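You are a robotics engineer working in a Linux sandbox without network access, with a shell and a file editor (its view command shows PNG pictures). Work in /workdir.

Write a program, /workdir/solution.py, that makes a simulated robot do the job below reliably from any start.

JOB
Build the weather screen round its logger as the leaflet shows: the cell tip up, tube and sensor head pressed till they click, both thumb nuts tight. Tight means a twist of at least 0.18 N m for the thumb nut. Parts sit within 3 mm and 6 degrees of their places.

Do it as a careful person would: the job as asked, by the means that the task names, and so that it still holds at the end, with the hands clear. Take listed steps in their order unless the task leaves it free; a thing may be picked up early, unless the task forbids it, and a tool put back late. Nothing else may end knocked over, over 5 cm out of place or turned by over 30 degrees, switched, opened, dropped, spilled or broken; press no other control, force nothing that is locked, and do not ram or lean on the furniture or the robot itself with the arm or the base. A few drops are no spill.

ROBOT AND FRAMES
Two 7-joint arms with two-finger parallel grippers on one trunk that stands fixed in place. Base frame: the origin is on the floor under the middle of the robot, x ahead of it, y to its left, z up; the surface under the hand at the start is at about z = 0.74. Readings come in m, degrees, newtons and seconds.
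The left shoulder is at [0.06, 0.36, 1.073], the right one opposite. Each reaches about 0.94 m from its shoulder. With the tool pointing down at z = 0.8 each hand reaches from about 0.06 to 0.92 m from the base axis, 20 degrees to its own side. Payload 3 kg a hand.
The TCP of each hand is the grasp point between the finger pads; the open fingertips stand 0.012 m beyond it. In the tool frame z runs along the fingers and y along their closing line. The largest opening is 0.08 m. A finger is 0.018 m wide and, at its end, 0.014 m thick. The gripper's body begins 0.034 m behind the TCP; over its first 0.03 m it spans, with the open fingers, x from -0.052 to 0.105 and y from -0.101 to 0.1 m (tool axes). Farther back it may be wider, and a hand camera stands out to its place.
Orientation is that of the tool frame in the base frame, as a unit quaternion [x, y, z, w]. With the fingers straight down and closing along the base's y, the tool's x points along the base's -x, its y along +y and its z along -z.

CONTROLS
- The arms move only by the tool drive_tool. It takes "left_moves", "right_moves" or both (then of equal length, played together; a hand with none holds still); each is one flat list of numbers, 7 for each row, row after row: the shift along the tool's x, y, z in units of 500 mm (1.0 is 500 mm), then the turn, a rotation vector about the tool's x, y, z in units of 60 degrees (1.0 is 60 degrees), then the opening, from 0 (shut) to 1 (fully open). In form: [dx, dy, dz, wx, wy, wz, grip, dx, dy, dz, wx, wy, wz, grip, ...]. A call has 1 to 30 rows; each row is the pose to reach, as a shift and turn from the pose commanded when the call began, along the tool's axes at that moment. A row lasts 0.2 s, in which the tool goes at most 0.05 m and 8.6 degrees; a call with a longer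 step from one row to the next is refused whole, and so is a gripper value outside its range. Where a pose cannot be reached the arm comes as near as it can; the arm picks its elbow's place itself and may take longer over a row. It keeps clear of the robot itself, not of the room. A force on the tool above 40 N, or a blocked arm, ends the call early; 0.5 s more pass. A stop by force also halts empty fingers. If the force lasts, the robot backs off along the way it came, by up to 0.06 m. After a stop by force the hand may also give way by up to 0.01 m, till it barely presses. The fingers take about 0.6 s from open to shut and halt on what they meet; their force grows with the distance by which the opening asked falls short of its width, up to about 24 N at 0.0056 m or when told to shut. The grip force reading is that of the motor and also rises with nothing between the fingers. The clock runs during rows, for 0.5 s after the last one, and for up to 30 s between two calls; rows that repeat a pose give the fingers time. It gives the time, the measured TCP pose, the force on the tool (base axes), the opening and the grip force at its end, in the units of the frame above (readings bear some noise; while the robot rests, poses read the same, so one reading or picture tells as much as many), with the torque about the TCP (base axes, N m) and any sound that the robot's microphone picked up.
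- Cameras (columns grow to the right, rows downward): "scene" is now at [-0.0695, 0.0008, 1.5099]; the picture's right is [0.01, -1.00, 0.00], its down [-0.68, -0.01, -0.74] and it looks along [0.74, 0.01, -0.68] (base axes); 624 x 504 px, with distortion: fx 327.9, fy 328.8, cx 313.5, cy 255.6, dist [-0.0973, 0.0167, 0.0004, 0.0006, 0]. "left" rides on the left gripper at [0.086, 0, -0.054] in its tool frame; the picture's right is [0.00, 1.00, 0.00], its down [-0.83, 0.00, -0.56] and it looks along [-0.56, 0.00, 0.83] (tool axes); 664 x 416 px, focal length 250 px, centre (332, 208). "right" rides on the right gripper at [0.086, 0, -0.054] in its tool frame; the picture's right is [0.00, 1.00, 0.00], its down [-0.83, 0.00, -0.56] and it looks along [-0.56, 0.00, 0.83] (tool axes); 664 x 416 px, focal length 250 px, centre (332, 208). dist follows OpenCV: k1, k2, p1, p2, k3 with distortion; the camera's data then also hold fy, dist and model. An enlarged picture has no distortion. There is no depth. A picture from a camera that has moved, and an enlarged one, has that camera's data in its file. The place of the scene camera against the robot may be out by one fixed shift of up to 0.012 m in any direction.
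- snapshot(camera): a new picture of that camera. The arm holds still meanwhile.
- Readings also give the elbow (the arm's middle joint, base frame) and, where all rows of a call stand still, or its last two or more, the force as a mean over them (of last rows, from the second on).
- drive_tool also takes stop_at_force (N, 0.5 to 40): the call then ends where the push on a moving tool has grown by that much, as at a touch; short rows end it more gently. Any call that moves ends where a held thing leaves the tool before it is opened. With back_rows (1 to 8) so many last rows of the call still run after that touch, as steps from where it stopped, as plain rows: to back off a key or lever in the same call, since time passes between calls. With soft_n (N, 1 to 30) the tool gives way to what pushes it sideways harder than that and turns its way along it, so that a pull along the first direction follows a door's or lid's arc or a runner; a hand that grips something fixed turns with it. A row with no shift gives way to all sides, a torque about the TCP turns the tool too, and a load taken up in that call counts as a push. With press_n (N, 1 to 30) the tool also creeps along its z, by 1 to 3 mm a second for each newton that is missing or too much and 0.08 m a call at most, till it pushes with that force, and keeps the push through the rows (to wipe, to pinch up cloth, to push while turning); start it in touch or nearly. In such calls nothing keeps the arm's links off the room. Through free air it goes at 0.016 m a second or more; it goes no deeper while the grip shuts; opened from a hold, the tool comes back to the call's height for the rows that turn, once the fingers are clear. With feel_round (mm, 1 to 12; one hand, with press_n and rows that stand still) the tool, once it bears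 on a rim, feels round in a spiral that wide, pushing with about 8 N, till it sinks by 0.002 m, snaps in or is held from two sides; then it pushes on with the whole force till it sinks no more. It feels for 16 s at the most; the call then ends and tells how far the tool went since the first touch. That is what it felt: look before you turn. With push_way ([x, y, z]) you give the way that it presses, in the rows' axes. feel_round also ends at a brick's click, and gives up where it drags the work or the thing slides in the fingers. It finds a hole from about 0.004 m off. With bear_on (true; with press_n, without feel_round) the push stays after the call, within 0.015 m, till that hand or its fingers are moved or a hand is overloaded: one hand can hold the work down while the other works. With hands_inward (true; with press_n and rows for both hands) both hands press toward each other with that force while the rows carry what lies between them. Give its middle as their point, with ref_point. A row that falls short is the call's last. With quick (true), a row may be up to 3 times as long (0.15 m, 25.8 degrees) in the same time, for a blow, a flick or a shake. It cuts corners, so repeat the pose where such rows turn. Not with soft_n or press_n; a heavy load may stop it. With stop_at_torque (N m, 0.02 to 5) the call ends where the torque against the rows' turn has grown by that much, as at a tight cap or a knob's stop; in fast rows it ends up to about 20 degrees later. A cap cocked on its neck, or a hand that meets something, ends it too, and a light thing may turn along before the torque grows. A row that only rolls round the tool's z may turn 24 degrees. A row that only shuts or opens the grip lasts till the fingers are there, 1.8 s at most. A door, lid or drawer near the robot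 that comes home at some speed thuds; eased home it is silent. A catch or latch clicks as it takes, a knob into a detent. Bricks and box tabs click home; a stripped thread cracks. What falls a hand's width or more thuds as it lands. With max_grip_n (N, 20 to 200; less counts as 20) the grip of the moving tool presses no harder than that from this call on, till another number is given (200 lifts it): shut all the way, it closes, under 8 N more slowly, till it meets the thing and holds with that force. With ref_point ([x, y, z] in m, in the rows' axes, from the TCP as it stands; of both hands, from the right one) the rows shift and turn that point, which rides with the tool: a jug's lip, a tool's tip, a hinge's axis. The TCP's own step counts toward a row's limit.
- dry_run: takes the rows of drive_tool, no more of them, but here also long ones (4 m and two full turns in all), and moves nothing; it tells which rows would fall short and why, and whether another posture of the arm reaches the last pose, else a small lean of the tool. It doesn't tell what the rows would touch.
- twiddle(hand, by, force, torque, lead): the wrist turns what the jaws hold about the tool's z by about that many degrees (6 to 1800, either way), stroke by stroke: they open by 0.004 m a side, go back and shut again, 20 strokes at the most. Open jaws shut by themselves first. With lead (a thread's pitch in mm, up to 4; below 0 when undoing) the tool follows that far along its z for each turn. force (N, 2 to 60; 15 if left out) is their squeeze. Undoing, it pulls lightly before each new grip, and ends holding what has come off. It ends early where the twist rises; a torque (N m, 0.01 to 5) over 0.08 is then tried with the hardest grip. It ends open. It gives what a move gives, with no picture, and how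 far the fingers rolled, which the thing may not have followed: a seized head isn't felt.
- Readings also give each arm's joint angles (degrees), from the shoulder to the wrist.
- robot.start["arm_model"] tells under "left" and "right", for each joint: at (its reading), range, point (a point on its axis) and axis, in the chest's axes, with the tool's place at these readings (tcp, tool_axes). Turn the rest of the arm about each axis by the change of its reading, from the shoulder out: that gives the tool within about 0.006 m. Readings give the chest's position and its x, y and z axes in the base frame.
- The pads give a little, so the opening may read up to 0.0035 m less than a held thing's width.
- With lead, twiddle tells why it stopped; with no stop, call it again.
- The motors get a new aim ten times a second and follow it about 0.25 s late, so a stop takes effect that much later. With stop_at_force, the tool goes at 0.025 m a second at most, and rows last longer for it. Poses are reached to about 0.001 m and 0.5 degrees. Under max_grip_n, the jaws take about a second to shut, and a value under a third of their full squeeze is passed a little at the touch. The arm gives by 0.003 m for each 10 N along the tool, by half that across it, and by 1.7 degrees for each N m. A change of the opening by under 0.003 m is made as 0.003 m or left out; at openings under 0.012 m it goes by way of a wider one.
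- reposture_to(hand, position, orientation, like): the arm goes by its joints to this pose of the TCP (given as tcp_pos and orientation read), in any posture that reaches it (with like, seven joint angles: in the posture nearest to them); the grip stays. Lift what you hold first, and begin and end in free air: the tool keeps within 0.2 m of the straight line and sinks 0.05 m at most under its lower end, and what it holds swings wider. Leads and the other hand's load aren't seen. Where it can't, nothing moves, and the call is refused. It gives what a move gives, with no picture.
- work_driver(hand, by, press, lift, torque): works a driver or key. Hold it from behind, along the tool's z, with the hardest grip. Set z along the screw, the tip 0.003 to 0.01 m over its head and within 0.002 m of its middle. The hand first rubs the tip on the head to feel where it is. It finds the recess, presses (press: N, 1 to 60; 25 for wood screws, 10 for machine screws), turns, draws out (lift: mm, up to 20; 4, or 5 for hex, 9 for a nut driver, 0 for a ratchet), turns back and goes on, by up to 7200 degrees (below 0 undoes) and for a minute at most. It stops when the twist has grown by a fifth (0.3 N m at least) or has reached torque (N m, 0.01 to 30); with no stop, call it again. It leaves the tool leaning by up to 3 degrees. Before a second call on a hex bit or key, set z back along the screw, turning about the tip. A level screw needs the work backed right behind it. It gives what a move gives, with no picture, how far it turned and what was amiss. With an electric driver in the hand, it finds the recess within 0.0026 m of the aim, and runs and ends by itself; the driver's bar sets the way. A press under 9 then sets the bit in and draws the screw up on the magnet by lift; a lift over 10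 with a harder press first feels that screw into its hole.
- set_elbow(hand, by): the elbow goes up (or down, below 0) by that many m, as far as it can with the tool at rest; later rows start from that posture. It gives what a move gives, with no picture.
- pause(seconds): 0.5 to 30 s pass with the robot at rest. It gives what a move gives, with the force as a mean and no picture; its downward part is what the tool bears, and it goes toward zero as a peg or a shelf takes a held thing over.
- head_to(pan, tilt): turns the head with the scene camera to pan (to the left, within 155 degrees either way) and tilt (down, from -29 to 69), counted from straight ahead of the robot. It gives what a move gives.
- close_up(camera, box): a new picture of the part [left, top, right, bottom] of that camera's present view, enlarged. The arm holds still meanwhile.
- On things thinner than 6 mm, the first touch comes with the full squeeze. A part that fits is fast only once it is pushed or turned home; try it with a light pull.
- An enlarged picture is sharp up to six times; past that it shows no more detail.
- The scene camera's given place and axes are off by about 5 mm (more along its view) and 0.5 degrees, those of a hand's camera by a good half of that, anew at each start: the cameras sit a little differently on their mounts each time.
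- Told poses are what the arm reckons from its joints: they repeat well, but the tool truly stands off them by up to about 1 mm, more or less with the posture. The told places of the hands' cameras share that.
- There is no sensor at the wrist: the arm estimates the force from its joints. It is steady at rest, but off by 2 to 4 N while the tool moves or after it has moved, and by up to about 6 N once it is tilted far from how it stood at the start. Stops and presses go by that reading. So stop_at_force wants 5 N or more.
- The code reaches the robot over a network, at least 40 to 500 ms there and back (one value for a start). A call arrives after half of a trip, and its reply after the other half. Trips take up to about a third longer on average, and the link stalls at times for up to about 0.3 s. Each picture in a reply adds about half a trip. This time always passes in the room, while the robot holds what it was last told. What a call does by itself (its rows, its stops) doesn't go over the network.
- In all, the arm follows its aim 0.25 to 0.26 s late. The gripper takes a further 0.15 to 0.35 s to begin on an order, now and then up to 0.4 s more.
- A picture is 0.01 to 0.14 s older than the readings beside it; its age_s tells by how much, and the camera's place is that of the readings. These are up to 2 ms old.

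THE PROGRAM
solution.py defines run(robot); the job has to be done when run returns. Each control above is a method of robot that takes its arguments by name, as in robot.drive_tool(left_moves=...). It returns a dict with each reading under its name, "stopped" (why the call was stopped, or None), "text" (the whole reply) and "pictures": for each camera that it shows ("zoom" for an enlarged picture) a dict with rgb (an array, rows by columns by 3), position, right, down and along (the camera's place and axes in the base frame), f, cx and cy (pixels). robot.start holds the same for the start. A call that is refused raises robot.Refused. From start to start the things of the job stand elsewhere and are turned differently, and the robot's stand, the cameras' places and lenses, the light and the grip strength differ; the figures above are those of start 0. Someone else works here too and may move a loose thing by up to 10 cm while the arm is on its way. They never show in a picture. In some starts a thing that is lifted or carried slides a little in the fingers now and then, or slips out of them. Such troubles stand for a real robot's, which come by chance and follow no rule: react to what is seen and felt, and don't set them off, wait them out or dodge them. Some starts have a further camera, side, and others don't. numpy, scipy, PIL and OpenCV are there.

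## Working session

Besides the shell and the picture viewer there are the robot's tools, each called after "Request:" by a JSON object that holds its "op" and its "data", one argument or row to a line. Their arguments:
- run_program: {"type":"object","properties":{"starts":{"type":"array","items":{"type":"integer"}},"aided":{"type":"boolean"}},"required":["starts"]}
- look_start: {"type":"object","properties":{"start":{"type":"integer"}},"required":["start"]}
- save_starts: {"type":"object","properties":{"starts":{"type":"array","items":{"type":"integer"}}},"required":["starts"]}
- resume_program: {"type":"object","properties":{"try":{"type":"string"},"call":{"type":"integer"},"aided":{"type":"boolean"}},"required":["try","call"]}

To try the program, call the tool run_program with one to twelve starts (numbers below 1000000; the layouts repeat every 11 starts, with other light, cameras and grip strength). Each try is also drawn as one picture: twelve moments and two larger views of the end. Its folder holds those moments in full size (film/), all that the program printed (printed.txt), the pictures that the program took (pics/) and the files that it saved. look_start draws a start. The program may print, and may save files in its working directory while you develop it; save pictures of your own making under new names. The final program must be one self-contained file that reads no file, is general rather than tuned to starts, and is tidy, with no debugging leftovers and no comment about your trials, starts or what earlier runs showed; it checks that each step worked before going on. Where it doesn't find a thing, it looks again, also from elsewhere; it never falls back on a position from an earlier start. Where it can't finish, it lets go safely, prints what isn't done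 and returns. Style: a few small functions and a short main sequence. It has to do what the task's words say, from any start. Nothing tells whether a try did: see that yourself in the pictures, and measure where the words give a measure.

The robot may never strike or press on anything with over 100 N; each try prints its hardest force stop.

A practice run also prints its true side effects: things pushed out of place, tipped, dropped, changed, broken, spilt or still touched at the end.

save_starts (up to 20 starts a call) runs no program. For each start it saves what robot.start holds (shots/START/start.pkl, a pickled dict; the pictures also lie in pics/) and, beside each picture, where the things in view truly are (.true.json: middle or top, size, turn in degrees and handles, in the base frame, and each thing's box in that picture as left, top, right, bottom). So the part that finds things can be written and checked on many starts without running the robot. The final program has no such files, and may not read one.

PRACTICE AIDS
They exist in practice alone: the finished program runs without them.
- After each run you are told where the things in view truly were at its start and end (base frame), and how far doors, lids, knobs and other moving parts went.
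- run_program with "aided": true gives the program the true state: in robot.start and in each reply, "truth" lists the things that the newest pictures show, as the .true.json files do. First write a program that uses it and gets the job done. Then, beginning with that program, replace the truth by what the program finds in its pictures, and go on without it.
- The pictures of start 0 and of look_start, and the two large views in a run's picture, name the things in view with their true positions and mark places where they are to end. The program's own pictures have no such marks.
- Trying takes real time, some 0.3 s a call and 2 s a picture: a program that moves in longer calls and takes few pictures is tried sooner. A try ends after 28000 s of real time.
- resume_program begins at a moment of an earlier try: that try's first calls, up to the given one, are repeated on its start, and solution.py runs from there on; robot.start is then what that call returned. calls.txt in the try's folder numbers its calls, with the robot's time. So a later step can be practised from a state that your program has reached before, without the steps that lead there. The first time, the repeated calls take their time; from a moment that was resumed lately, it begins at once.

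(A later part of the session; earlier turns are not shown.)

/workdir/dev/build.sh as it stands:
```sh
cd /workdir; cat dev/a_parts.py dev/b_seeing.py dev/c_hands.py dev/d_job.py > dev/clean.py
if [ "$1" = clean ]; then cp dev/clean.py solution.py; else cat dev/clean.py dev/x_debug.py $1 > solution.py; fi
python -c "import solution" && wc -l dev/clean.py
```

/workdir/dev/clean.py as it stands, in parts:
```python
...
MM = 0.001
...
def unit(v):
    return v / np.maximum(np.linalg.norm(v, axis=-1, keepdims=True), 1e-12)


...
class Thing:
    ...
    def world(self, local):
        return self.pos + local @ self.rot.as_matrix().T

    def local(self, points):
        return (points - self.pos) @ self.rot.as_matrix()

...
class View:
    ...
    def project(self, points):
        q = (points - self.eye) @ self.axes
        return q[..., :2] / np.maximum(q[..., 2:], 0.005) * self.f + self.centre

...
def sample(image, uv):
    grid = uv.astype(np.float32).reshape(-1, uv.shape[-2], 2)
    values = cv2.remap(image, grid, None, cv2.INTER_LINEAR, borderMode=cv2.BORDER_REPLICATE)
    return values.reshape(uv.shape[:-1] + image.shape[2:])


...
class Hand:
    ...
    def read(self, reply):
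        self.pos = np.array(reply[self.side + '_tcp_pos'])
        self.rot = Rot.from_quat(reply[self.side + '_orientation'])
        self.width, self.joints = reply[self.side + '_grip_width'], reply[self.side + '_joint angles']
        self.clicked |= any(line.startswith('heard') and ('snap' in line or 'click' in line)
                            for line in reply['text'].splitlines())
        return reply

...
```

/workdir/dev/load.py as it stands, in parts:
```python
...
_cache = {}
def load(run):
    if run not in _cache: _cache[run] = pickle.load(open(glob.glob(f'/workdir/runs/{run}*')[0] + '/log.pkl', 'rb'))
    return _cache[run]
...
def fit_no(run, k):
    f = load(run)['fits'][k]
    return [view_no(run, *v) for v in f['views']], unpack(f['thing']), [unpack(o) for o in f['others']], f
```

View /workdir/runs/034_start57/film.png

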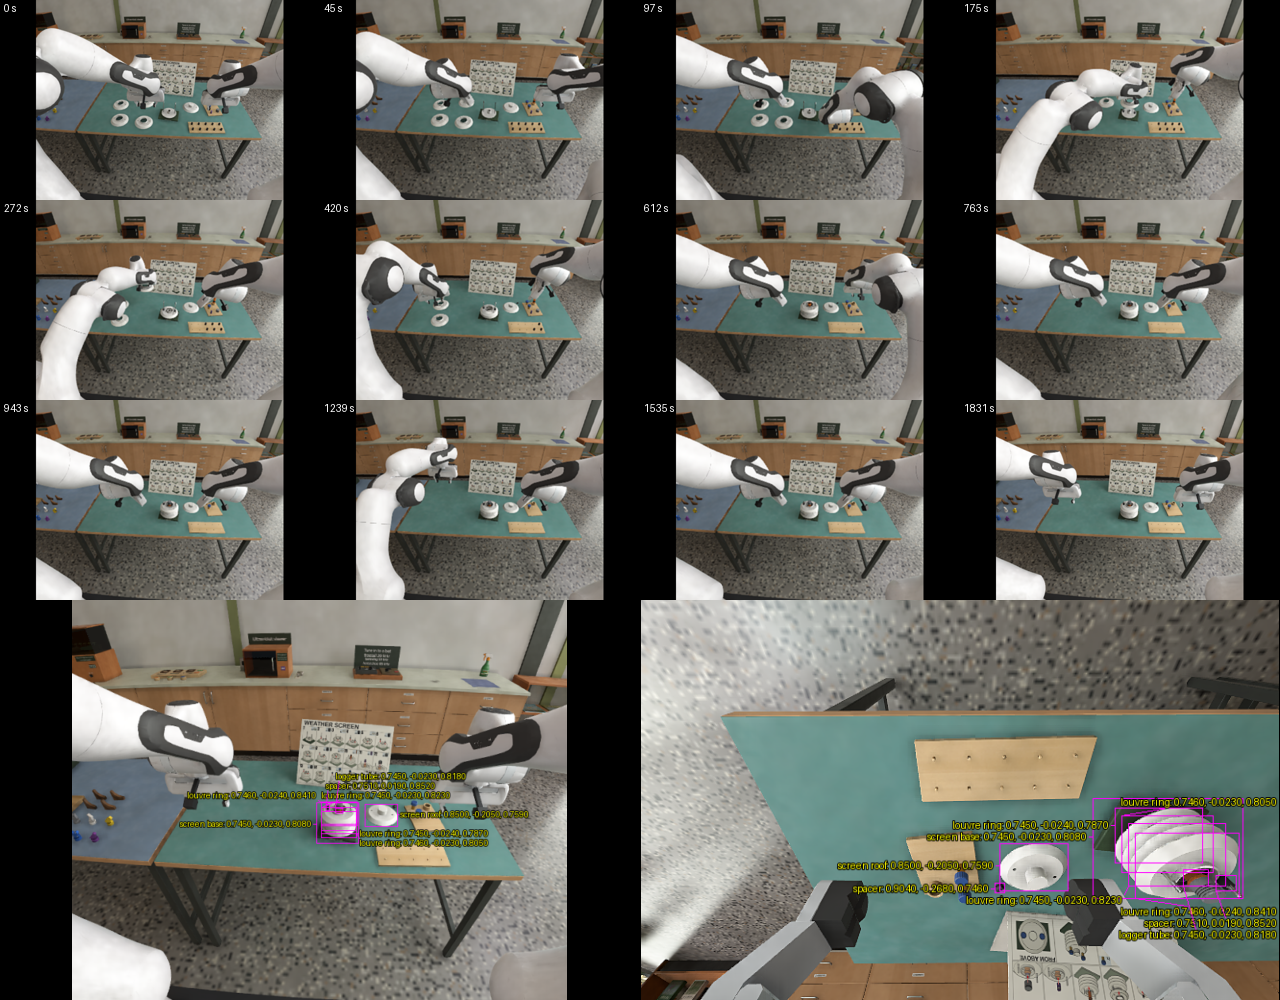

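```bash
cd /workdir && grep -n -A22 "STEP 6 " runs/034_start57/log.txt | head -40 | cut -c1-330; echo ...; grep -n " plan \|survey" runs/034_start57/log.txt | sed -n '24,60p' | cut -c1-260; cat dev/show.py; cat dev/load.py; cat dev/mkresume.py; cat dev/r3.py
```

```text
141: 288.6 STEP 6 Step(kind='spacer', x=-43, mouth=136.5, leave=96.5, home=67.6) call 162 q3 [-13, -2]
142- 288.6  plan spacer [ 656.  -287.3  749.3] tilt [0. 0.] yaw 0.0 ('right', '(-0,15)', '(-0,15)')
143- 298.1   fit88 v[39] standing q=0.89 spacer [ 656.2 -287.3  750.9] tilt [0. 0.] yaw 0.0
144- 302.6   lower 16.5 -> 16.8
145- 309.5    #173 right [ 696.3 -158.8  922.5] w 0.0 F [-0.7, 0.2, 0.6] ['heard: thud, thud', 'stopped in row 4 (right hand): the held thing left the tool; the commanded pose is now the measured one']
146- 309.5 SETBACK the spacer slipped out of the fingers call 173
147- 320.1   fit89 v[40, 41] locate q=0.39 base [746.  -23.3 740.9] tilt [0. 0.] yaw -97.7
148- 320.1   fit90 v[40] align q=0.59 base [746.2 -22.7 741.6] tilt [0. 0.] yaw -97.7
149- 320.1   fit91 v[41] align q=0.60 base [746.3 -23.4 741.2] tilt [0. 0.] yaw -97.7
150- 320.1   fit92 v[40, 41] locate q=0.77 base [745.6 -23.5 740.6] tilt [0. 0.] yaw -98.0
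151- 324.5 survey v42 right (0.66, 0.3) nut(836,-349,749) nut(890,-342,749) tube(892,-401,750) roof(852,-204,740) ring(678,346,740) ring(855,385,740) spacer(658,-337,749) spacer(659,-388,749) head(804,-413,749) spacer(608,-389,749) spacer(607,-338,749) spacer(606,-288,749) cell(782,-356,749)
152- 329.2 survey v43 right (0.87, 0.3) ring(678,346,740) ring(855,385,740) spacer(658,-337,749) spacer(659,-388,749) spacer(608,-389,749) spacer(607,-338,749) spacer(606,-288,749) nut(835,-349,748) head(803,-414,750) nut(890,-342,749) roof(852,-204,740) tube(897,-404,750)
153- 336.9 survey v44 left (0.66, 0.3) ring(855,385,740) spacer(658,-337,749) spacer(659,-388,749) spacer(608,-389,749) spacer(607,-338,749) spacer(606,-288,749) nut(835,-349,748) head(803,-414,750) nut(890,-342,749) roof(852,-204,740) tube(897,-404,750) ring(678,346,740)
154- 341.3 survey v45 left (0.87, 0.3) spacer(658,-337,749) spacer(659,-388,749) spacer(608,-389,749) spacer(607,-338,749) spacer(606,-288,749) nut(835,-349,748) head(803,-414,750) nut(890,-342,749) roof(852,-204,740) tube(897,-404,750) ring(678,346,740) ring(856,385,740)
155- 346.0   fit93 v[46] align q=0.55 base [746.1 -22.6 741.8] tilt [0. 0.] yaw -98.0
156- 346.0   fit94 v[46] height_of q=0.15 spacer [752.4  18.9 809.4] tilt [-0.3  0.3] yaw -98.0
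157- 346.0   fit95 v[47] align q=0.51 base [746.2 -23.3 740.9] tilt [0. 0.] yaw -98.0
158- 346.0   fit96 v[47] height_of q=0.14 spacer [751.8  19.  808.5] tilt [0.1 0.2] yaw -98.0
159- 346.0   height inf
160: 346.0 STEP 6 Step(kind='spacer', x=-43, mouth=136.5, leave=96.5, home=67.6) call 191 q3 [-20, 6]
161- 346.0  plan spacer [ 606.1 -288.2  749.1] tilt [0. 0.] yaw 0.0 ('right', '(-0,15)', '(-0,15)')
162- 352.0   fit97 v[48] standing q=0.88 spacer [ 606.5 -287.4  750.3] tilt [0. 0.] yaw 0.0
163- 356.4   lower 17.0 -> 17.0
164- 365.9   fit98 v[49] in_fingers q=0.91 spacer [753.7  20.  890.9] tilt [-1.6  0.1] yaw 0.3
165- 365.9   fit99 v[49] in_fingers q=0.90 spacer [753.7  20.  890.9] tilt [-1.7  0.1] yaw 0.3
166- 365.9   fit100 v[49] in_fingers q=0.93 spacer [753.7  20.  890.9] tilt [-1.7  0.2] yaw 0.3
167- 365.9   fit101 v[49] in_fingers q=0.93 spacer [753.7  20.  890.9] tilt [-1.7  0.2] yaw 0.3
168- 365.9   fit102 v[49] align q=0.66 base [746.3 -22.7 741.4] tilt [0. 0.] yaw -98.0
169- 365.9   fit103 v[50] align q=0.58 base [745.7 -23.6 740.8] tilt [0. 0.] yaw -98.0
170- 365.9   fit104 v[49] align q=0.68 base [746.  -23.4 740.9] tilt [0. 0.] yaw -98.0
171- 365.9   fit105 v[50] align q=0.90 base [746.  -23.3 740.8] tilt [0. 0.] yaw -98.0
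172- 365.9   fit106 v[49] align q=0.93 spacer [753.4  19.4 890.4] tilt [-1.7  0.2] yaw 0.3
173- 365.9   fit107 v[50] align q=0.86 spacer [753.5  19.4 890.4] tilt [-1.7  0.2] yaw 0.3
174- 365.9   sight: shift [ 0.6 -0.3 -0.2] in base [-43.3   1.5 149.5] dyaw -81.7 w 12.6
175- 371.2   lower 8.5 -> 8.6
176- 374.6   lower 34.9 -> 34.9
177- 377.6   fit108 v[51] align q=0.51 base [746.2 -23.2 740.9] tilt [0. 0.] yaw -98.0
178- 377.6   fit109 v[51] height_of q=0.63 spacer [752.1  18.8 808.4] tilt [-0.9  0.3] yaw -98.0
179- 377.6   height -0.0
180- 377.6 STEP 7 Step(kind='spacer', x=43, mouth=136.5, leave=96.5, home=67.6) call 209 q3 [-18, 6]
...
311: 605.7  plan cell [ 781.6 -355.9  748.9] tilt [0. 0.] yaw 0.0 ('right', '(-0,10)', '(-0,10)')
331: 638.2  plan head [ 803.5 -413.4  749.5] tilt [0. 0.] yaw 0.0 ('right', '(-0,15)', '(-0,15)')
353: 674.9  plan spacer [ 608.5 -388.4  748.9] tilt [0. 0.] yaw 0.0 ('right', '(-0,15)', '(-24,15)')
379: 716.0 survey v89 right (0.66, 0.3) nut(835,-349,748) nut(890,-342,749) roof(852,-204,740)
382: 725.7 survey v90 left (0.66, 0.3) nut(835,-349,748) nut(890,-342,749) roof(852,-204,740)
387: 733.9 survey v91 right (0.87, 0.3) spacer_(912,-273,746) nut(835,-349,748) nut(890,-342,749) roof(851,-203,740)
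388: 733.9  plan spacer [ 912.  -273.1  746. ] tilt [-40.4  40.6] yaw 111.9 None
389: 742.9 survey v92 left (0.87, 0.3) spacer_(912,-273,746) nut(835,-349,748) nut(890,-342,749) roof(851,-203,740)
390: 742.9  plan spacer [ 912.  -273.1  746. ] tilt [-40.4  40.6] yaw 111.9 None
394: 750.1 survey v93 right (0.76, 0.0) spacer_(912,-273,746) nut(835,-349,748) nut(890,-342,749) roof(851,-203,740)
395: 750.1  plan spacer [ 912.  -273.1  746. ] tilt [-40.4  40.6] yaw 111.9 None
398: 757.7 survey v94 left (0.76, 0.0) spacer_(912,-273,746) nut(835,-349,748) nut(890,-342,749) roof(851,-203,740)
399: 757.7  plan spacer [ 912.  -273.1  746. ] tilt [-40.4  40.6] yaw 111.9 None
414: 765.1 survey v95 right (0.6, 0.05) spacer_(912,-273,746) nut(835,-349,748) nut(890,-342,749) roof(851,-203,740) spacer_(756,-78,748)
415: 765.1  plan spacer [756.4 -78.3 748.1] tilt [-52.8  22.2] yaw -48.4 None
416: 765.1  plan spacer [ 912.  -273.1  746. ] tilt [-40.4  40.6] yaw 111.9 None
427: 776.6 survey v96 left (0.6, 0.05) spacer_(912,-273,746) nut(835,-349,748) nut(890,-342,749) roof(851,-203,740) spacer_(756,-78,748) spacer_(635,-170,749)
428: 776.6  plan spacer [756.4 -78.3 748.1] tilt [-52.8  22.2] yaw -48.4 None
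429: 776.6  plan spacer [ 635.2 -169.6  749.2] tilt [ 28.4 -49.8] yaw -58.8 ('right', '(-60,-42)', False)
444: 797.3 survey v98 right [0.6 0.2] spacer_(912,-273,746) nut(835,-349,748) nut(890,-342,749) roof(851,-203,740)
445: 797.3  plan spacer [ 912.  -273.1  746. ] tilt [-40.4  40.6] yaw 111.9 None
446: 805.5 survey v99 right (0.66, 0.3) spacer_(912,-273,746) nut(835,-349,748) nut(890,-342,749) roof(851,-203,740)
447: 805.5  plan spacer [ 912.  -273.1  746. ] tilt [-40.4  40.6] yaw 111.9 None
450: 813.2 survey v100 left (0.66, 0.3) spacer_(912,-273,746) nut(835,-349,748) nut(890,-342,749) roof(851,-203,740)
451: 813.2  plan spacer [ 912.  -273.1  746. ] tilt [-40.4  40.6] yaw 111.9 None
456: 822.8 survey v101 right (0.87, 0.3) spacer_(912,-273,746) nut(835,-349,748) nut(890,-342,749) roof(852,-203,740)
457: 822.8  plan spacer [ 912.1 -273.3  746.3] tilt [-40.1  40.9] yaw 153.0 None
458: 831.8 survey v102 left (0.87, 0.3) spacer_(912,-273,746) nut(835,-349,748) nut(890,-342,749) roof(852,-203,740)
459: 831.8  plan spacer [ 912.1 -273.3  746.3] tilt [-40.1  40.9] yaw 153.0 None
464: 839.1 survey v103 right (0.76, 0.0) spacer_(912,-273,746) nut(835,-349,748) nut(890,-342,749) roof(852,-203,740)
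465: 839.1  plan spacer [ 912.1 -273.3  746.3] tilt [-40.1  40.9] yaw 153.0 None
474: 847.5 survey v104 left (0.76, 0.0) spacer_(912,-273,746) nut(835,-349,748) nut(890,-342,749) roof(852,-203,740)
475: 847.5  plan spacer [ 912.1 -273.3  746.3] tilt [-40.1  40.9] yaw 153.0 None
490: 856.9 survey v105 right (0.6, 0.05) spacer_(912,-273,746) nut(835,-349,748) nut(890,-342,749) roof(852,-203,740) spacer_(735,-68,748) spacer_(702,-14,748)
491: 856.9  plan spacer [702.3 -14.4 747.9] tilt [ 8.9 56.6] yaw 81.7 None
492: 856.9  plan spacer [734.7 -67.5 748.3] tilt [ 49.3 -29.2] yaw -167.5 None
493: 856.9  plan spacer [ 912.1 -273.3  746.3] tilt [-40.1  40.9] yaw 153.0 None
exec(open('/workdir/dev/load.py').read())
# show.py run cols scale fitK.. | vK..
run_, cols, sc = sys.argv[1], int(sys.argv[2]), float(sys.argv[3]); ims = []
for a in sys.argv[4:]:
    if a[0] == 'v': ims.append(label(overlay(view_no(run_, int(a[1:])), []), a)); continue
    views, t, others, f = fit_no(run_, int(a))
    for v in views: ims.append(label(overlay(v, [t] + [o for o in others if o.kind == 'base' and f['why'] != 'standing'], others), f"{a} v{v.no} {f['why']} {t.kind} q={f['q']:.2f}"))
sheet(ims, '/workdir/tmp/a.png', cols, sc)
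for f in ('a_parts', 'b_seeing', 'c_hands', 'd_job'): exec(compile(open(f'/workdir/dev/{f}.py').read(), f, 'exec'))
import pickle, json, glob, time, sys, os
np.set_printoptions(precision=1, suppress=True, linewidth=200)
def overlay(view, things, others=(), sc=1, boxes=False):
    im = cv2.resize(view.picture['rgb'][..., ::-1], None, fx=sc, fy=sc, interpolation=cv2.INTER_CUBIC).copy()
    if boxes:
        for pos, rot, bs in view.hands:
            for b in bs:
                c = pos + rot.apply(np.array(list(itertools.product(*b.T))))
                if ((c - view.eye) @ view.axes[:, 2]).min() > 0.01:
                    cv2.polylines(im, [cv2.convexHull((view.project(c) * sc).astype(np.int32))], True, (255, 128, 0), 1)
    for k, t in enumerate(things):
        local, n = outline(view, t, list(others) + [o for o in things if o is not t])
        for u, v in view.project(t.world(local)):
            cv2.circle(im, (int(((u + .5) * sc - .5) * 16), int(((v + .5) * sc - .5) * 16)), 14, (0, 160, 0) if t.kind == 'base' else (0, 0, 255), -1, cv2.LINE_AA, 4)
    return cv2.rotate(im, cv2.ROTATE_180)
def label(im, text):
    cv2.rectangle(im, (0, 0), (len(text) * 9, 16), (0, 0, 0), -1); cv2.putText(im, text, (2, 12), 0, 0.45, (0, 255, 255), 1); return im
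def sheet(ims, out, cols=3, sc=1):
    H, W = int(416 * sc), int(664 * sc)
    ims = [cv2.resize(i, (W, H), interpolation=cv2.INTER_AREA) for i in ims]
    while len(ims) % cols: ims.append(ims[0] * 0)
    cv2.imwrite(out, np.vstack([np.hstack(ims[i:i + cols]) for i in range(0, len(ims), cols)]))
def unpack(t):
    return Thing(t[0], t[1], Rot.from_quat(t[2]), [(SOLIDS.get(n, ROD), at) for n, at in t[3]])
_cache = {}
def load(run):
    if run not in _cache: _cache[run] = pickle.load(open(glob.glob(f'/workdir/runs/{run}*')[0] + '/log.pkl', 'rb'))
    return _cache[run]
def view_no(run, no, eye=None, axes=None):
    e = load(run)['views'][no]; pic = dict(e['picture']); pic['rgb'] = cv2.imdecode(pic['rgb'], 1)
    v = View(pic, e['mount'], e['hands'], e['white']); v.no = no
    if eye is not None: v.eye, v.axes = eye, axes
    return v
def fit_no(run, k):
    f = load(run)['fits'][k]
    return [view_no(run, *v) for v in f['views']], unpack(f['thing']), [unpack(o) for o in f['others']], f
# mkresume.py RUN CALL [extra.py] : builds solution.py that goes on from the STEP that began at that call
import pickle, sys, glob, os, base64
log = pickle.load(open(glob.glob(f'/workdir/runs/{sys.argv[1]}*')[0] + '/log.pkl', 'rb'))
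call = int(sys.argv[2]); key = max(k for k in log['states'] if k <= call); st = log['states'][key]
st['hands'] = [(m, w, e, g.as_quat(), o) for m, w, e, g, o in st['hands']]
def plain(x):
    if hasattr(x, 'tolist'): return x.tolist()
    if isinstance(x, (list, tuple)): return [plain(y) for y in x]
    if isinstance(x, dict): return {k: plain(v) for k, v in x.items()}
    return x
open('/workdir/dev/_resume.py', 'w').write(f'''
_ST = {plain(st)!r}
_N[0] = {call}
def _unpack(t): return Thing(t[0], t[1], Rot.from_quat(t[2]), [(SOLIDS.get(n, ROD), np.array(at)) for n, at in t[3]])
def _job(robot):
    robot.start['pictures'] = {{s: robot.snapshot(camera=s)['pictures'][s] for s in ('left', 'right')}}
    job = Job(robot); job.base = _unpack(_ST['base']); job.loose = [_unpack(t) for t in _ST['loose']]
    for h, (m, w, e, g, o) in zip(job.hands, _ST['hands']):
        h.mount, h.white, h.eye, h.gaze = np.array(m), np.array(w), np.array(e), Rot.from_quat(g)
        h.opening = h.width if robot.start[h.side + '_grasp_force'] < 5 else 0
    return job, _ST['step']
''' + (open(sys.argv[3]).read() if len(sys.argv) > 3 else ''))
os.system('sh /workdir/dev/build.sh dev/_resume.py'); print('state of call', key, 'step', st['step'])
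def _run(robot):
    job, k = _job(robot)
    for step in LEAFLET[k:]:
        job.persist(job.fit, step)
    job.stand_clear()
```

```bash
cd /workdir && python dev/show.py 034_start57 2 1 v91 v95 v96 v97 && grep -n -B12 -A3 "did not close" runs/034_start57/log.txt | cut -c1-220
```

```text
923-1306.5   fit614 v[159] standing q=0.31 spacer [687.1 635.7 740.9] tilt [0. 0.] yaw 0.0
924-1306.5   fit615 v[159] lying q=0.83 spacer [711.  633.3 747.9] tilt [-57.3   0.4] yaw 1.1 [-1.  0. -0.]
925-1306.5 survey v159 left (0.58, 0.45) spacer_(690,-685,746) nut(835,-349,748) nut(890,-342,749) spacer_(912,-274,746) roof(851,-204,741) spacer_(711,633,748)
926-1306.5  plan spacer [ 912.3 -274.3  746.2] tilt [-40.8  40.2] yaw 138.4 None
927-1306.5  plan spacer [711.  633.3 747.9] tilt [-57.3   0.4] yaw 1.1 ('left', '(-0,22)', False)
928-1318.8   fit616 v[160] standing q=0.30 spacer [704.2 637.2 741.4] tilt [0. 0.] yaw 0.0
929-1318.8   fit617 v[160] lying q=0.69 spacer [718.1 637.1 749.1] tilt [-57.3   0.3] yaw -0.7 [-1.  0. -0.]
930-1318.8  plan spacer [ 912.3 -274.3  746.2] tilt [-40.8  40.2] yaw 138.4 None
931-1318.8  plan spacer [718.1 637.1 749.1] tilt [-57.3   0.3] yaw -0.7 ('left', '(-0,22)', False)
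932-1321.5   fit618 v[161] standing q=0.37 spacer [710.6 637.8 742.4] tilt [0. 0.] yaw 0.0
933-1321.5   fit619 v[161] lying q=0.59 spacer [713.2 637.8 749.6] tilt [-57.3  -0.2] yaw -1.8 [-1. -0. -0.]
934-1326.8   lower 22.3 -> 20.3
935:1330.5 SETBACK the fingers did not close on the spacer call 608
936-1343.7   fit620 v[162, 163] locate q=0.46 base [746.3 -24.  740.9] tilt [0. 0.] yaw -98.2
937-1343.7   fit621 v[162] align q=0.58 base [746.2 -23.2 741.6] tilt [0. 0.] yaw -98.2
938-1343.7   fit622 v[163] align q=0.75 base [746.3 -24.1 741.1] tilt [0. 0.] yaw -98.2
```

View /workdir/tmp/a.png

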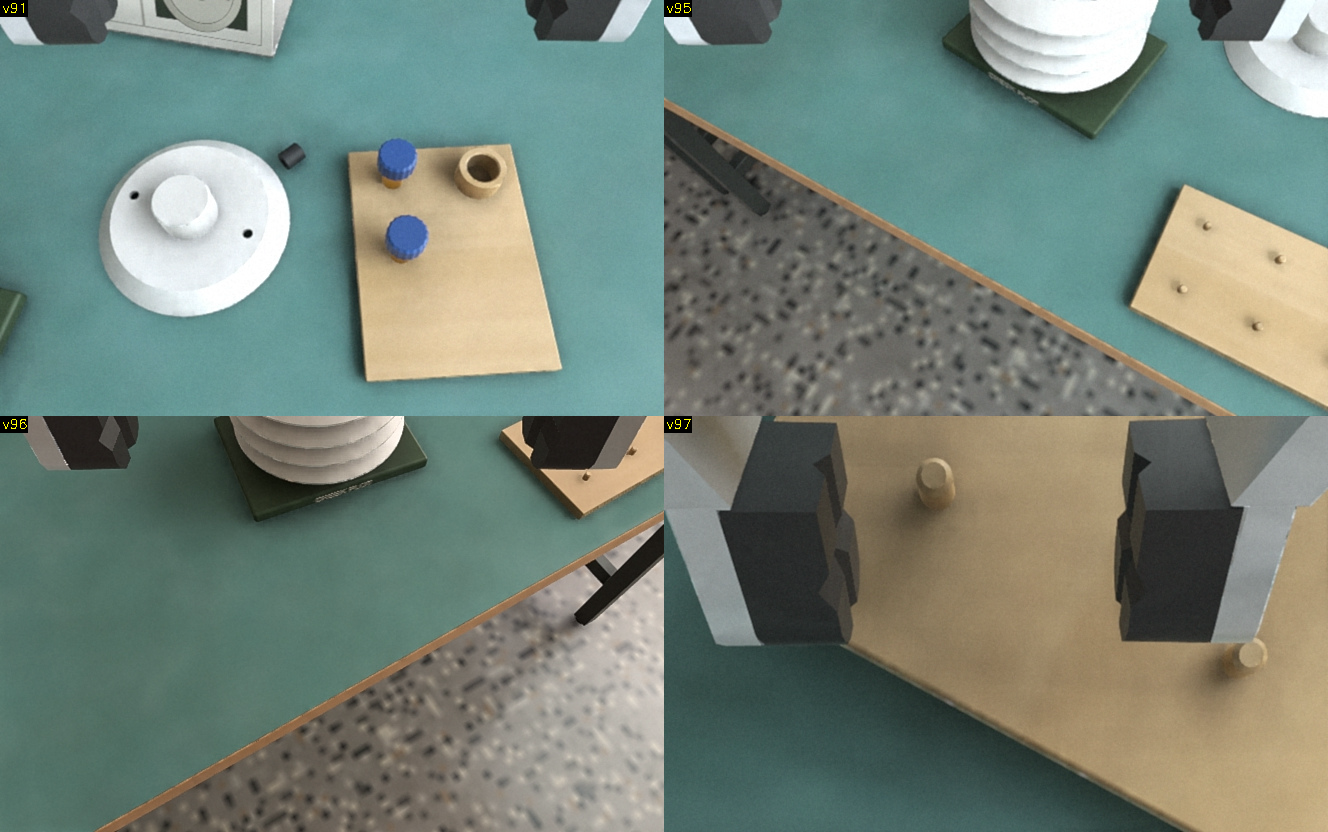

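```bash
cd /workdir && awk '/STEP 19/,/STEP 20/' runs/034_start62/log.txt | grep -v "in_fingers" | cut -c1-200 | head -50; awk '/STEP 12/,/STEP 13/' runs/034_start61/log.txt | cut -c1-240 | head -40
```

```text
 647.5 STEP 19 Step(kind='nut', x=43, mouth=136.5, leave=129, home=129) call 447 q3 [-37, -32]
 647.5  plan nut [ 905.2 -402.4  748.6] tilt [0. 0.] yaw 0.0 ('right', '(-0,25)', '(-0,25)')
 653.0   fit278 v[102] standing q=0.76 nut [ 904.2 -402.   749.2] tilt [0. 0.] yaw 0.0
 656.6   lower 18.3 -> 17.9
 665.0   fit283 v[103] align q=0.60 base [744.7  -7.  740.1] tilt [0. 0.] yaw -83.3
 665.0   fit284 v[104] align q=0.48 base [745.   -8.6 739.9] tilt [0. 0.] yaw -83.3
 665.0   fit285 v[103] align q=0.00 base [744.8  -9.9 740.3] tilt [0. 0.] yaw -83.3
 665.0   fit286 v[104] align q=0.00 base [746.4  -7.6 740.3] tilt [0. 0.] yaw -83.3
 665.0   fit287 v[103] align q=0.95 nut [749.1 -52.5 918.4] tilt [-0.9 -0.1] yaw 0.4
 665.0   fit288 v[104] align q=0.59 nut [746.8 -54.6 918.7] tilt [-0.9 -0.1] yaw 0.4
 665.0   sight: shift [-3.5 -0.4  1.6] in base [ 43.4  -4.7 179.1] dyaw 83.7 w 23.8
 668.1   fit293 v[105] align q=0.56 base [744.8  -7.1 740.2] tilt [0. 0.] yaw -83.3
 668.1   fit294 v[106] align q=0.54 base [745.1  -8.8 740.6] tilt [0. 0.] yaw -83.3
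 668.1   fit295 v[105] align q=0.00 base [744.8  -9.9 740.3] tilt [0. 0.] yaw -83.3
 668.1   fit296 v[106] align q=0.00 base [746.2  -7.4 739.4] tilt [0. 0.] yaw -83.3
 668.1   fit297 v[105] align q=0.96 nut [753.2 -51.2 917.5] tilt [ 0.1 -0.2] yaw 0.4
 668.1   fit298 v[106] align q=0.72 nut [751.1 -53.3 918. ] tilt [ 0.1 -0.2] yaw 0.4
 668.1   sight: shift [-0.  -0.  -0.1] in base [ 42.6  -0.2 178.3] dyaw 83.7 w 23.8
 672.1   lower 8.5 -> 2.4
 675.7   fit303 v[107] align q=0.56 base [744.8  -7.4 740.3] tilt [0. 0.] yaw -83.3
 675.7   fit304 v[108] align q=0.50 base [745.   -8.6 739.8] tilt [0. 0.] yaw -83.3
 675.7   fit305 v[107] align q=0.00 base [744.8  -9.9 740.3] tilt [0. 0.] yaw -83.3
 675.7   fit306 v[108] align q=0.00 base [746.4  -7.6 740.3] tilt [0. 0.] yaw -83.3
 675.7   fit307 v[107] align q=0.96 nut [754.2 -51.1 916.7] tilt [ 0.1 -0.1] yaw 0.4
 675.7   fit308 v[108] align q=0.70 nut [751.9 -53.4 917.2] tilt [ 0.1 -0.1] yaw 0.4
 675.7   sight: shift [ 0.1  0.2 -0.1] in base [ 42.6   0.4 177.6] dyaw 83.7 w 23.8
 679.7   lower 8.5 -> 2.8
 684.7    #473 right [750.3 -51.3 907.8] w 23.8 F [-0.2, 0.0, -0.5] ['stopped in row 13 (right hand): it sank and bears again, or is held from two sides; the commanded pose is now the measured one']
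 684.7   press 10 {'feel_round': 3} [-3.7 -0.4 -6.6]
 685.7   lower 1.5 -> 0.0
 688.4   fit309 v[109] align q=0.60 base [745.   -8.9 740.3] tilt [0. 0.] yaw -83.3
 688.4   fit310 v[109] height_of q=0.75 nut [749.9 -52.  869.5] tilt [-0.2 -0.2] yaw -83.3
 688.4   height 0.2
 688.4 STEP 20 Step(kind='nut', x=-43, mouth=129, leave=122.8, home=122.8) call 477 q3 [-41, -32]
 424.3 STEP 12 Step(kind='tube', x=0, mouth=52.5, leave=30.7, home=30.7) call 292 q3 [16, -27]
 424.3  plan tube [ 960.  -397.4  750.4] tilt [-0.2 -0.1] yaw -0.0 ('right', '(-0,40)', '(-0,40)')
 433.1   fit199 v[69] standing q=0.37 tube [ 964.4 -393.2  750.6] tilt [ 0.2 -0.2] yaw -0.0
 433.1   fit200 v[69] lying q=0.63 tube [ 952.8 -394.8  853.8] tilt [0.8 0.1] yaw -0.1 [ 0.  0. -1.]
 433.1  plan tube [ 952.8 -394.8  853.8] tilt [0.8 0.1] yaw -0.1 None
 438.7 survey v70 right (0.66, 0.3) head(872,-437,751) nut(881,-366,749) nut(930,-340,749) roof(810,-204,740) tube_(953,-395,854) spacer(667,-329,749) spacer(616,-331,750) cell(834,-391,749)
 438.7  plan tube [ 952.8 -394.8  853.8] tilt [0.8 0.1] yaw -0.1 None
 445.6 survey v71 left (0.66, 0.3) head(872,-437,751) nut(881,-366,749) nut(930,-340,749) roof(810,-204,740) tube_(953,-395,854) spacer(667,-329,749) spacer(616,-331,750) cell(834,-391,749)
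 445.6  plan tube [ 952.8 -394.8  853.8] tilt [0.8 0.1] yaw -0.1 None
 452.2   fit201 v[72] standing q=0.50 tube [ 983.7 -405.5  741.1] tilt [-2.9  1.4] yaw 0.0
 452.2   fit202 v[72] lying q=0.57 tube [ 967.5 -400.2  837.5] tilt [ 0.3 -0.2] yaw 0.1 [ 0. -0. -1.]
 452.2   fit203 v[72] standing q=0.54 tube [1041.3 -428.1  741.1] tilt [0.6 0.7] yaw -0.0
 452.2   fit204 v[72] lying q=0.56 tube [1047.1 -425.1  753.5] tilt [-54.7  17. ] yaw -17.7 [-1.   0.3 -0. ]
 452.2   fit205 v[72] standing q=0.77 tube [ 953.  -395.2  749.9] tilt [ 0.4 -0.1] yaw 0.0
 452.2 survey v72 right (0.87, 0.3) spacer(667,-329,749) spacer(616,-331,750) head(872,-437,750) nut(881,-366,749) cell(832,-391,749) nut(930,-341,749) roof(810,-204,740) tube(960,-398,750)
 452.2  plan tube [ 960.1 -397.8  750.2] tilt [-0.2  0.1] yaw 0.0 ('right', '(-0,40)', '(-0,40)')
 459.9   fit206 v[73] standing q=0.51 tube [ 949.9 -394.6  751.7] tilt [ 3. -0.] yaw 0.0
 459.9   fit207 v[73] lying q=0.67 tube [ 953.1 -394.8  853.3] tilt [0.6 0.2] yaw 0.1 [ 0.  0. -1.]
 459.9  plan tube [ 953.1 -394.8  853.3] tilt [0.6 0.2] yaw 0.1 None
 465.5 survey v74 right (0.66, 0.3) head(872,-437,750) nut(881,-366,749) nut(930,-341,749) roof(810,-204,740) tube_(953,-395,853) cell(834,-391,749) spacer(667,-329,749) spacer(616,-331,750)
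 465.5  plan tube [ 953.1 -394.8  853.3] tilt [0.6 0.2] yaw 0.1 None
 472.5 survey v75 left (0.66, 0.3) head(872,-437,750) nut(881,-366,749) nut(930,-341,749) roof(810,-204,740) tube_(953,-395,853) cell(834,-391,749) spacer(667,-329,749) spacer(616,-331,750)
 472.5  plan tube [ 953.1 -394.8  853.3] tilt [0.6 0.2] yaw 0.1 None
 479.1   fit208 v[76] standing q=0.55 tube [ 983.6 -405.   741.1] tilt [-2.9  1.1] yaw 0.0
 479.1   fit209 v[76] lying q=0.59 tube [ 967.6 -400.1  837.6] tilt [ 0. -0.] yaw 0.0 [ 0. -0. -1.]
 479.1   fit210 v[76] standing q=0.36 tube [1041.6 -423.1  741. ] tilt [ 0.1 -0.1] yaw 0.0
 479.1   fit211 v[76] lying q=0.54 tube [1090.7 -420.4  756. ] tilt [-45.7 -34.5] yaw -143.6 [-0.8 -0.6  0. ]
 479.1   fit212 v[76] standing q=0.74 tube [ 960.3 -397.7  750.1] tilt [-1.7  0.7] yaw 0.0
 479.1   fit213 v[76] lying q=0.70 tube [ 961.8 -398.3  845.8] tilt [0.  0.2] yaw -0.0 [ 0.  0. -1.]
 479.1 survey v76 right (0.87, 0.3) spacer(667,-329,749) spacer(616,-331,750) head(872,-437,750) nut(881,-366,749) cell(832,-391,749) roof(810,-204,740) nut(930,-340,749) tube(960,-398,750)
 479.1  plan tube [ 960.3 -397.7  750.1] tilt [-1.7  0.7] yaw 0.0 ('right', '(-0,40)', '(-0,40)')
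 487.4   fit214 v[77] standing q=0.75 tube [ 950.2 -394.5  749.3] tilt [ 1.7 -0.1] yaw 0.0
 487.4   fit215 v[77] lying q=0.47 tube [ 963.6 -393.5  843.1] tilt [-0.1 -0.1] yaw 0.1 [-0. -0. -1.]
 491.7   lower 13.9 -> 14.2
 500.4   fit216 v[78] in_fingers q=0.80 tube [791.  -20.2 890.1] tilt [-1.9 -0.4] yaw -0.3
 500.4   fit217 v[78] in_fingers q=0.86 tube [790.7 -20.2 890.5] tilt [-2.7 -0.4] yaw -0.3
 500.4   fit218 v[78] in_fingers q=0.86 tube [790.8 -20.2 890.5] tilt [-2.4 -0.5] yaw -0.4
 500.4   fit219 v[78] in_fingers q=0.85 tube [790.7 -20.2 890.5] tilt [-2.5 -0.4] yaw -0.3
 500.4   fit220 v[78] align q=0.69 base [787.9 -21.1 741. ] tilt [0. 0.] yaw -78.5
 500.4   fit221 v[79] align q=0.50 base [788.3 -20.4 741.3] tilt [0. 0.] yaw -78.5
```

```bash
cd /workdir && grep -n "tube" runs/034_start56/log.txt | grep -v survey | cut -c1-200; python dev/show.py 034_start61 2 1 199 206 214 205
```

```text
263: 485.1 STEP 12 Step(kind='tube', x=0, mouth=52.5, leave=30.7, home=30.7) call 279 q3 [35, -22]
264: 485.1  plan tube [ 862.2 -451.2  749.2] tilt [ 0.9 -1. ] yaw 0.0 ('right', '(-0,15)', '(-0,15)')
265: 495.7   fit168 v[63] standing q=0.57 tube [ 856.7 -452.9  748.9] tilt [ 3.9 -0.4] yaw -0.0
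266: 495.7   fit169 v[63] lying q=0.51 tube [ 862.9 -453.6  850.5] tilt [2.5 0. ] yaw 0.1 [ 0.  0. -1.]
268: 510.7   fit170 v[64] in_fingers q=0.71 tube [783.5  -9.2 889.3] tilt [-3.3  0.4] yaw -0.3
269: 510.7   fit171 v[64] in_fingers q=0.84 tube [785.   -9.2 889.2] tilt [-5.1  0.3] yaw -0.3
270: 510.7   fit172 v[64] in_fingers q=0.87 tube [784.8  -9.2 889.4] tilt [-4.7  0.3] yaw -0.3
271: 510.7   fit173 v[64] in_fingers q=0.84 tube [784.9  -9.2 889.3] tilt [-5.1  0.3] yaw -0.3
276: 510.7   fit178 v[64] align q=0.87 tube [785.4  -9.2 889.9] tilt [-4.7  0.3] yaw -0.3
277: 510.7   fit179 v[65] align q=0.67 tube [786.  -10.3 892.9] tilt [-4.7  0.3] yaw -0.3
279: 513.8   fit180 v[66] in_fingers q=0.90 tube [777.5  -8.2 887.1] tilt [0.1 0.1] yaw -0.2
280: 513.8   fit181 v[66] in_fingers q=0.85 tube [775.2  -8.3 890.2] tilt [2.9 0.1] yaw -0.2
281: 513.8   fit182 v[66] in_fingers q=0.87 tube [777.8  -8.2 886.7] tilt [-0.2  0.1] yaw -0.2
282: 513.8   fit183 v[66] in_fingers q=0.85 tube [775.2  -8.3 890.2] tilt [2.9 0.1] yaw -0.2
287: 513.8   fit188 v[66] align q=0.86 tube [778.3  -8.6 887.2] tilt [-0.2  0.1] yaw -0.2
288: 513.8   fit189 v[67] align q=0.51 tube [778.6  -9.1 888.6] tilt [-0.2  0.1] yaw -0.2
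295: 530.3   fit191 v[68] height_of q=0.62 tube [776.9  -5.  770.6] tilt [ 1.3 -1.6] yaw -93.9
```

View /workdir/tmp/a.png

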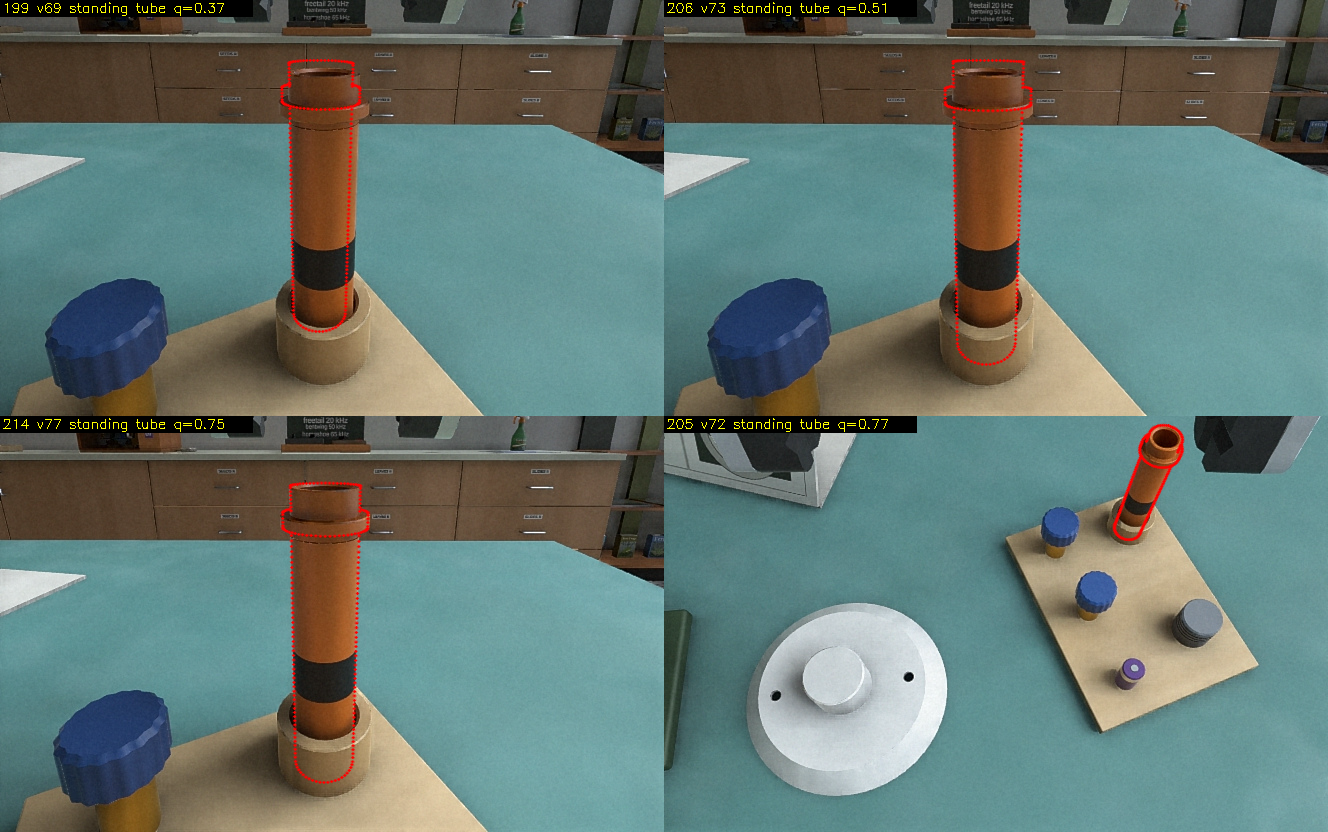

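```bash
cd /workdir && cat > tmp/band.py <<'EOF'
exec(open('/workdir/dev/load.py').read())
for s in range(56, 68):
    run = f'034_start{s}'; L = load(run)
    ks = [k for k, f in enumerate(L['fits']) if f['why'] == 'in_fingers' and f['thing'][0] == 'tube'][-2:]
    k = max(ks, key=lambda k: L['fits'][k]['q'])
    ks2 = [k for k, f in enumerate(L['fits']) if f['why'] == 'align' and f['thing'][0] == 'tube'][-1:]
    out = []
    for k in [k] + ks2:
        (v,), t, o, f = fit_no(run, k)
        d = t.local(v.eye); d[2] = 0; d = unit(d)
        z = np.arange(5, 80, 0.1)
        g = sample(v.log, v.project(t.world(d * 0.01 + z[:, None] * MM * Z))[None])[0][:, 0]
        sl = np.gradient(cv2.GaussianBlur(g[:, None], (0, 0), 3)[:, 0])
        m = (z < 60)
        out.append((round(z[m][sl[m].argmin()], 1), round(z[m][sl[m].argmax()], 1), round(f['q'], 2)))
    print(s, [tuple(map(float, o)) for o in out])
    _cache.clear()
EOF
python tmp/band.py; python dev/show.py 034_start56 2 1 172 179 180 189
```

```text
56 [(30.9, 44.7, 0.87), (32.3, 45.8, 0.51)]
57 [(31.3, 44.6, 0.87), (30.1, 43.7, 0.57)]
58 [(30.8, 44.6, 0.86), (30.3, 43.8, 0.78)]
59 [(30.9, 44.8, 0.86), (30.2, 44.0, 0.49)]
60 [(30.8, 44.1, 0.88), (30.2, 43.7, 0.74)]
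61 [(30.2, 44.0, 0.86), (30.2, 43.6, 0.7)]
62 [(30.6, 44.3, 0.87), (30.3, 44.0, 0.67)]
63 [(28.3, 41.1, 0.75), (29.7, 43.1, 0.35)]
64 [(31.0, 44.7, 0.86), (32.6, 46.2, 0.56)]
65 [(27.9, 40.9, 0.79), (28.3, 41.7, 0.21)]
66 [(30.9, 44.6, 0.87), (30.2, 43.8, 0.72)]
67 [(30.4, 43.6, 0.88), (32.5, 45.9, 0.48)]
```

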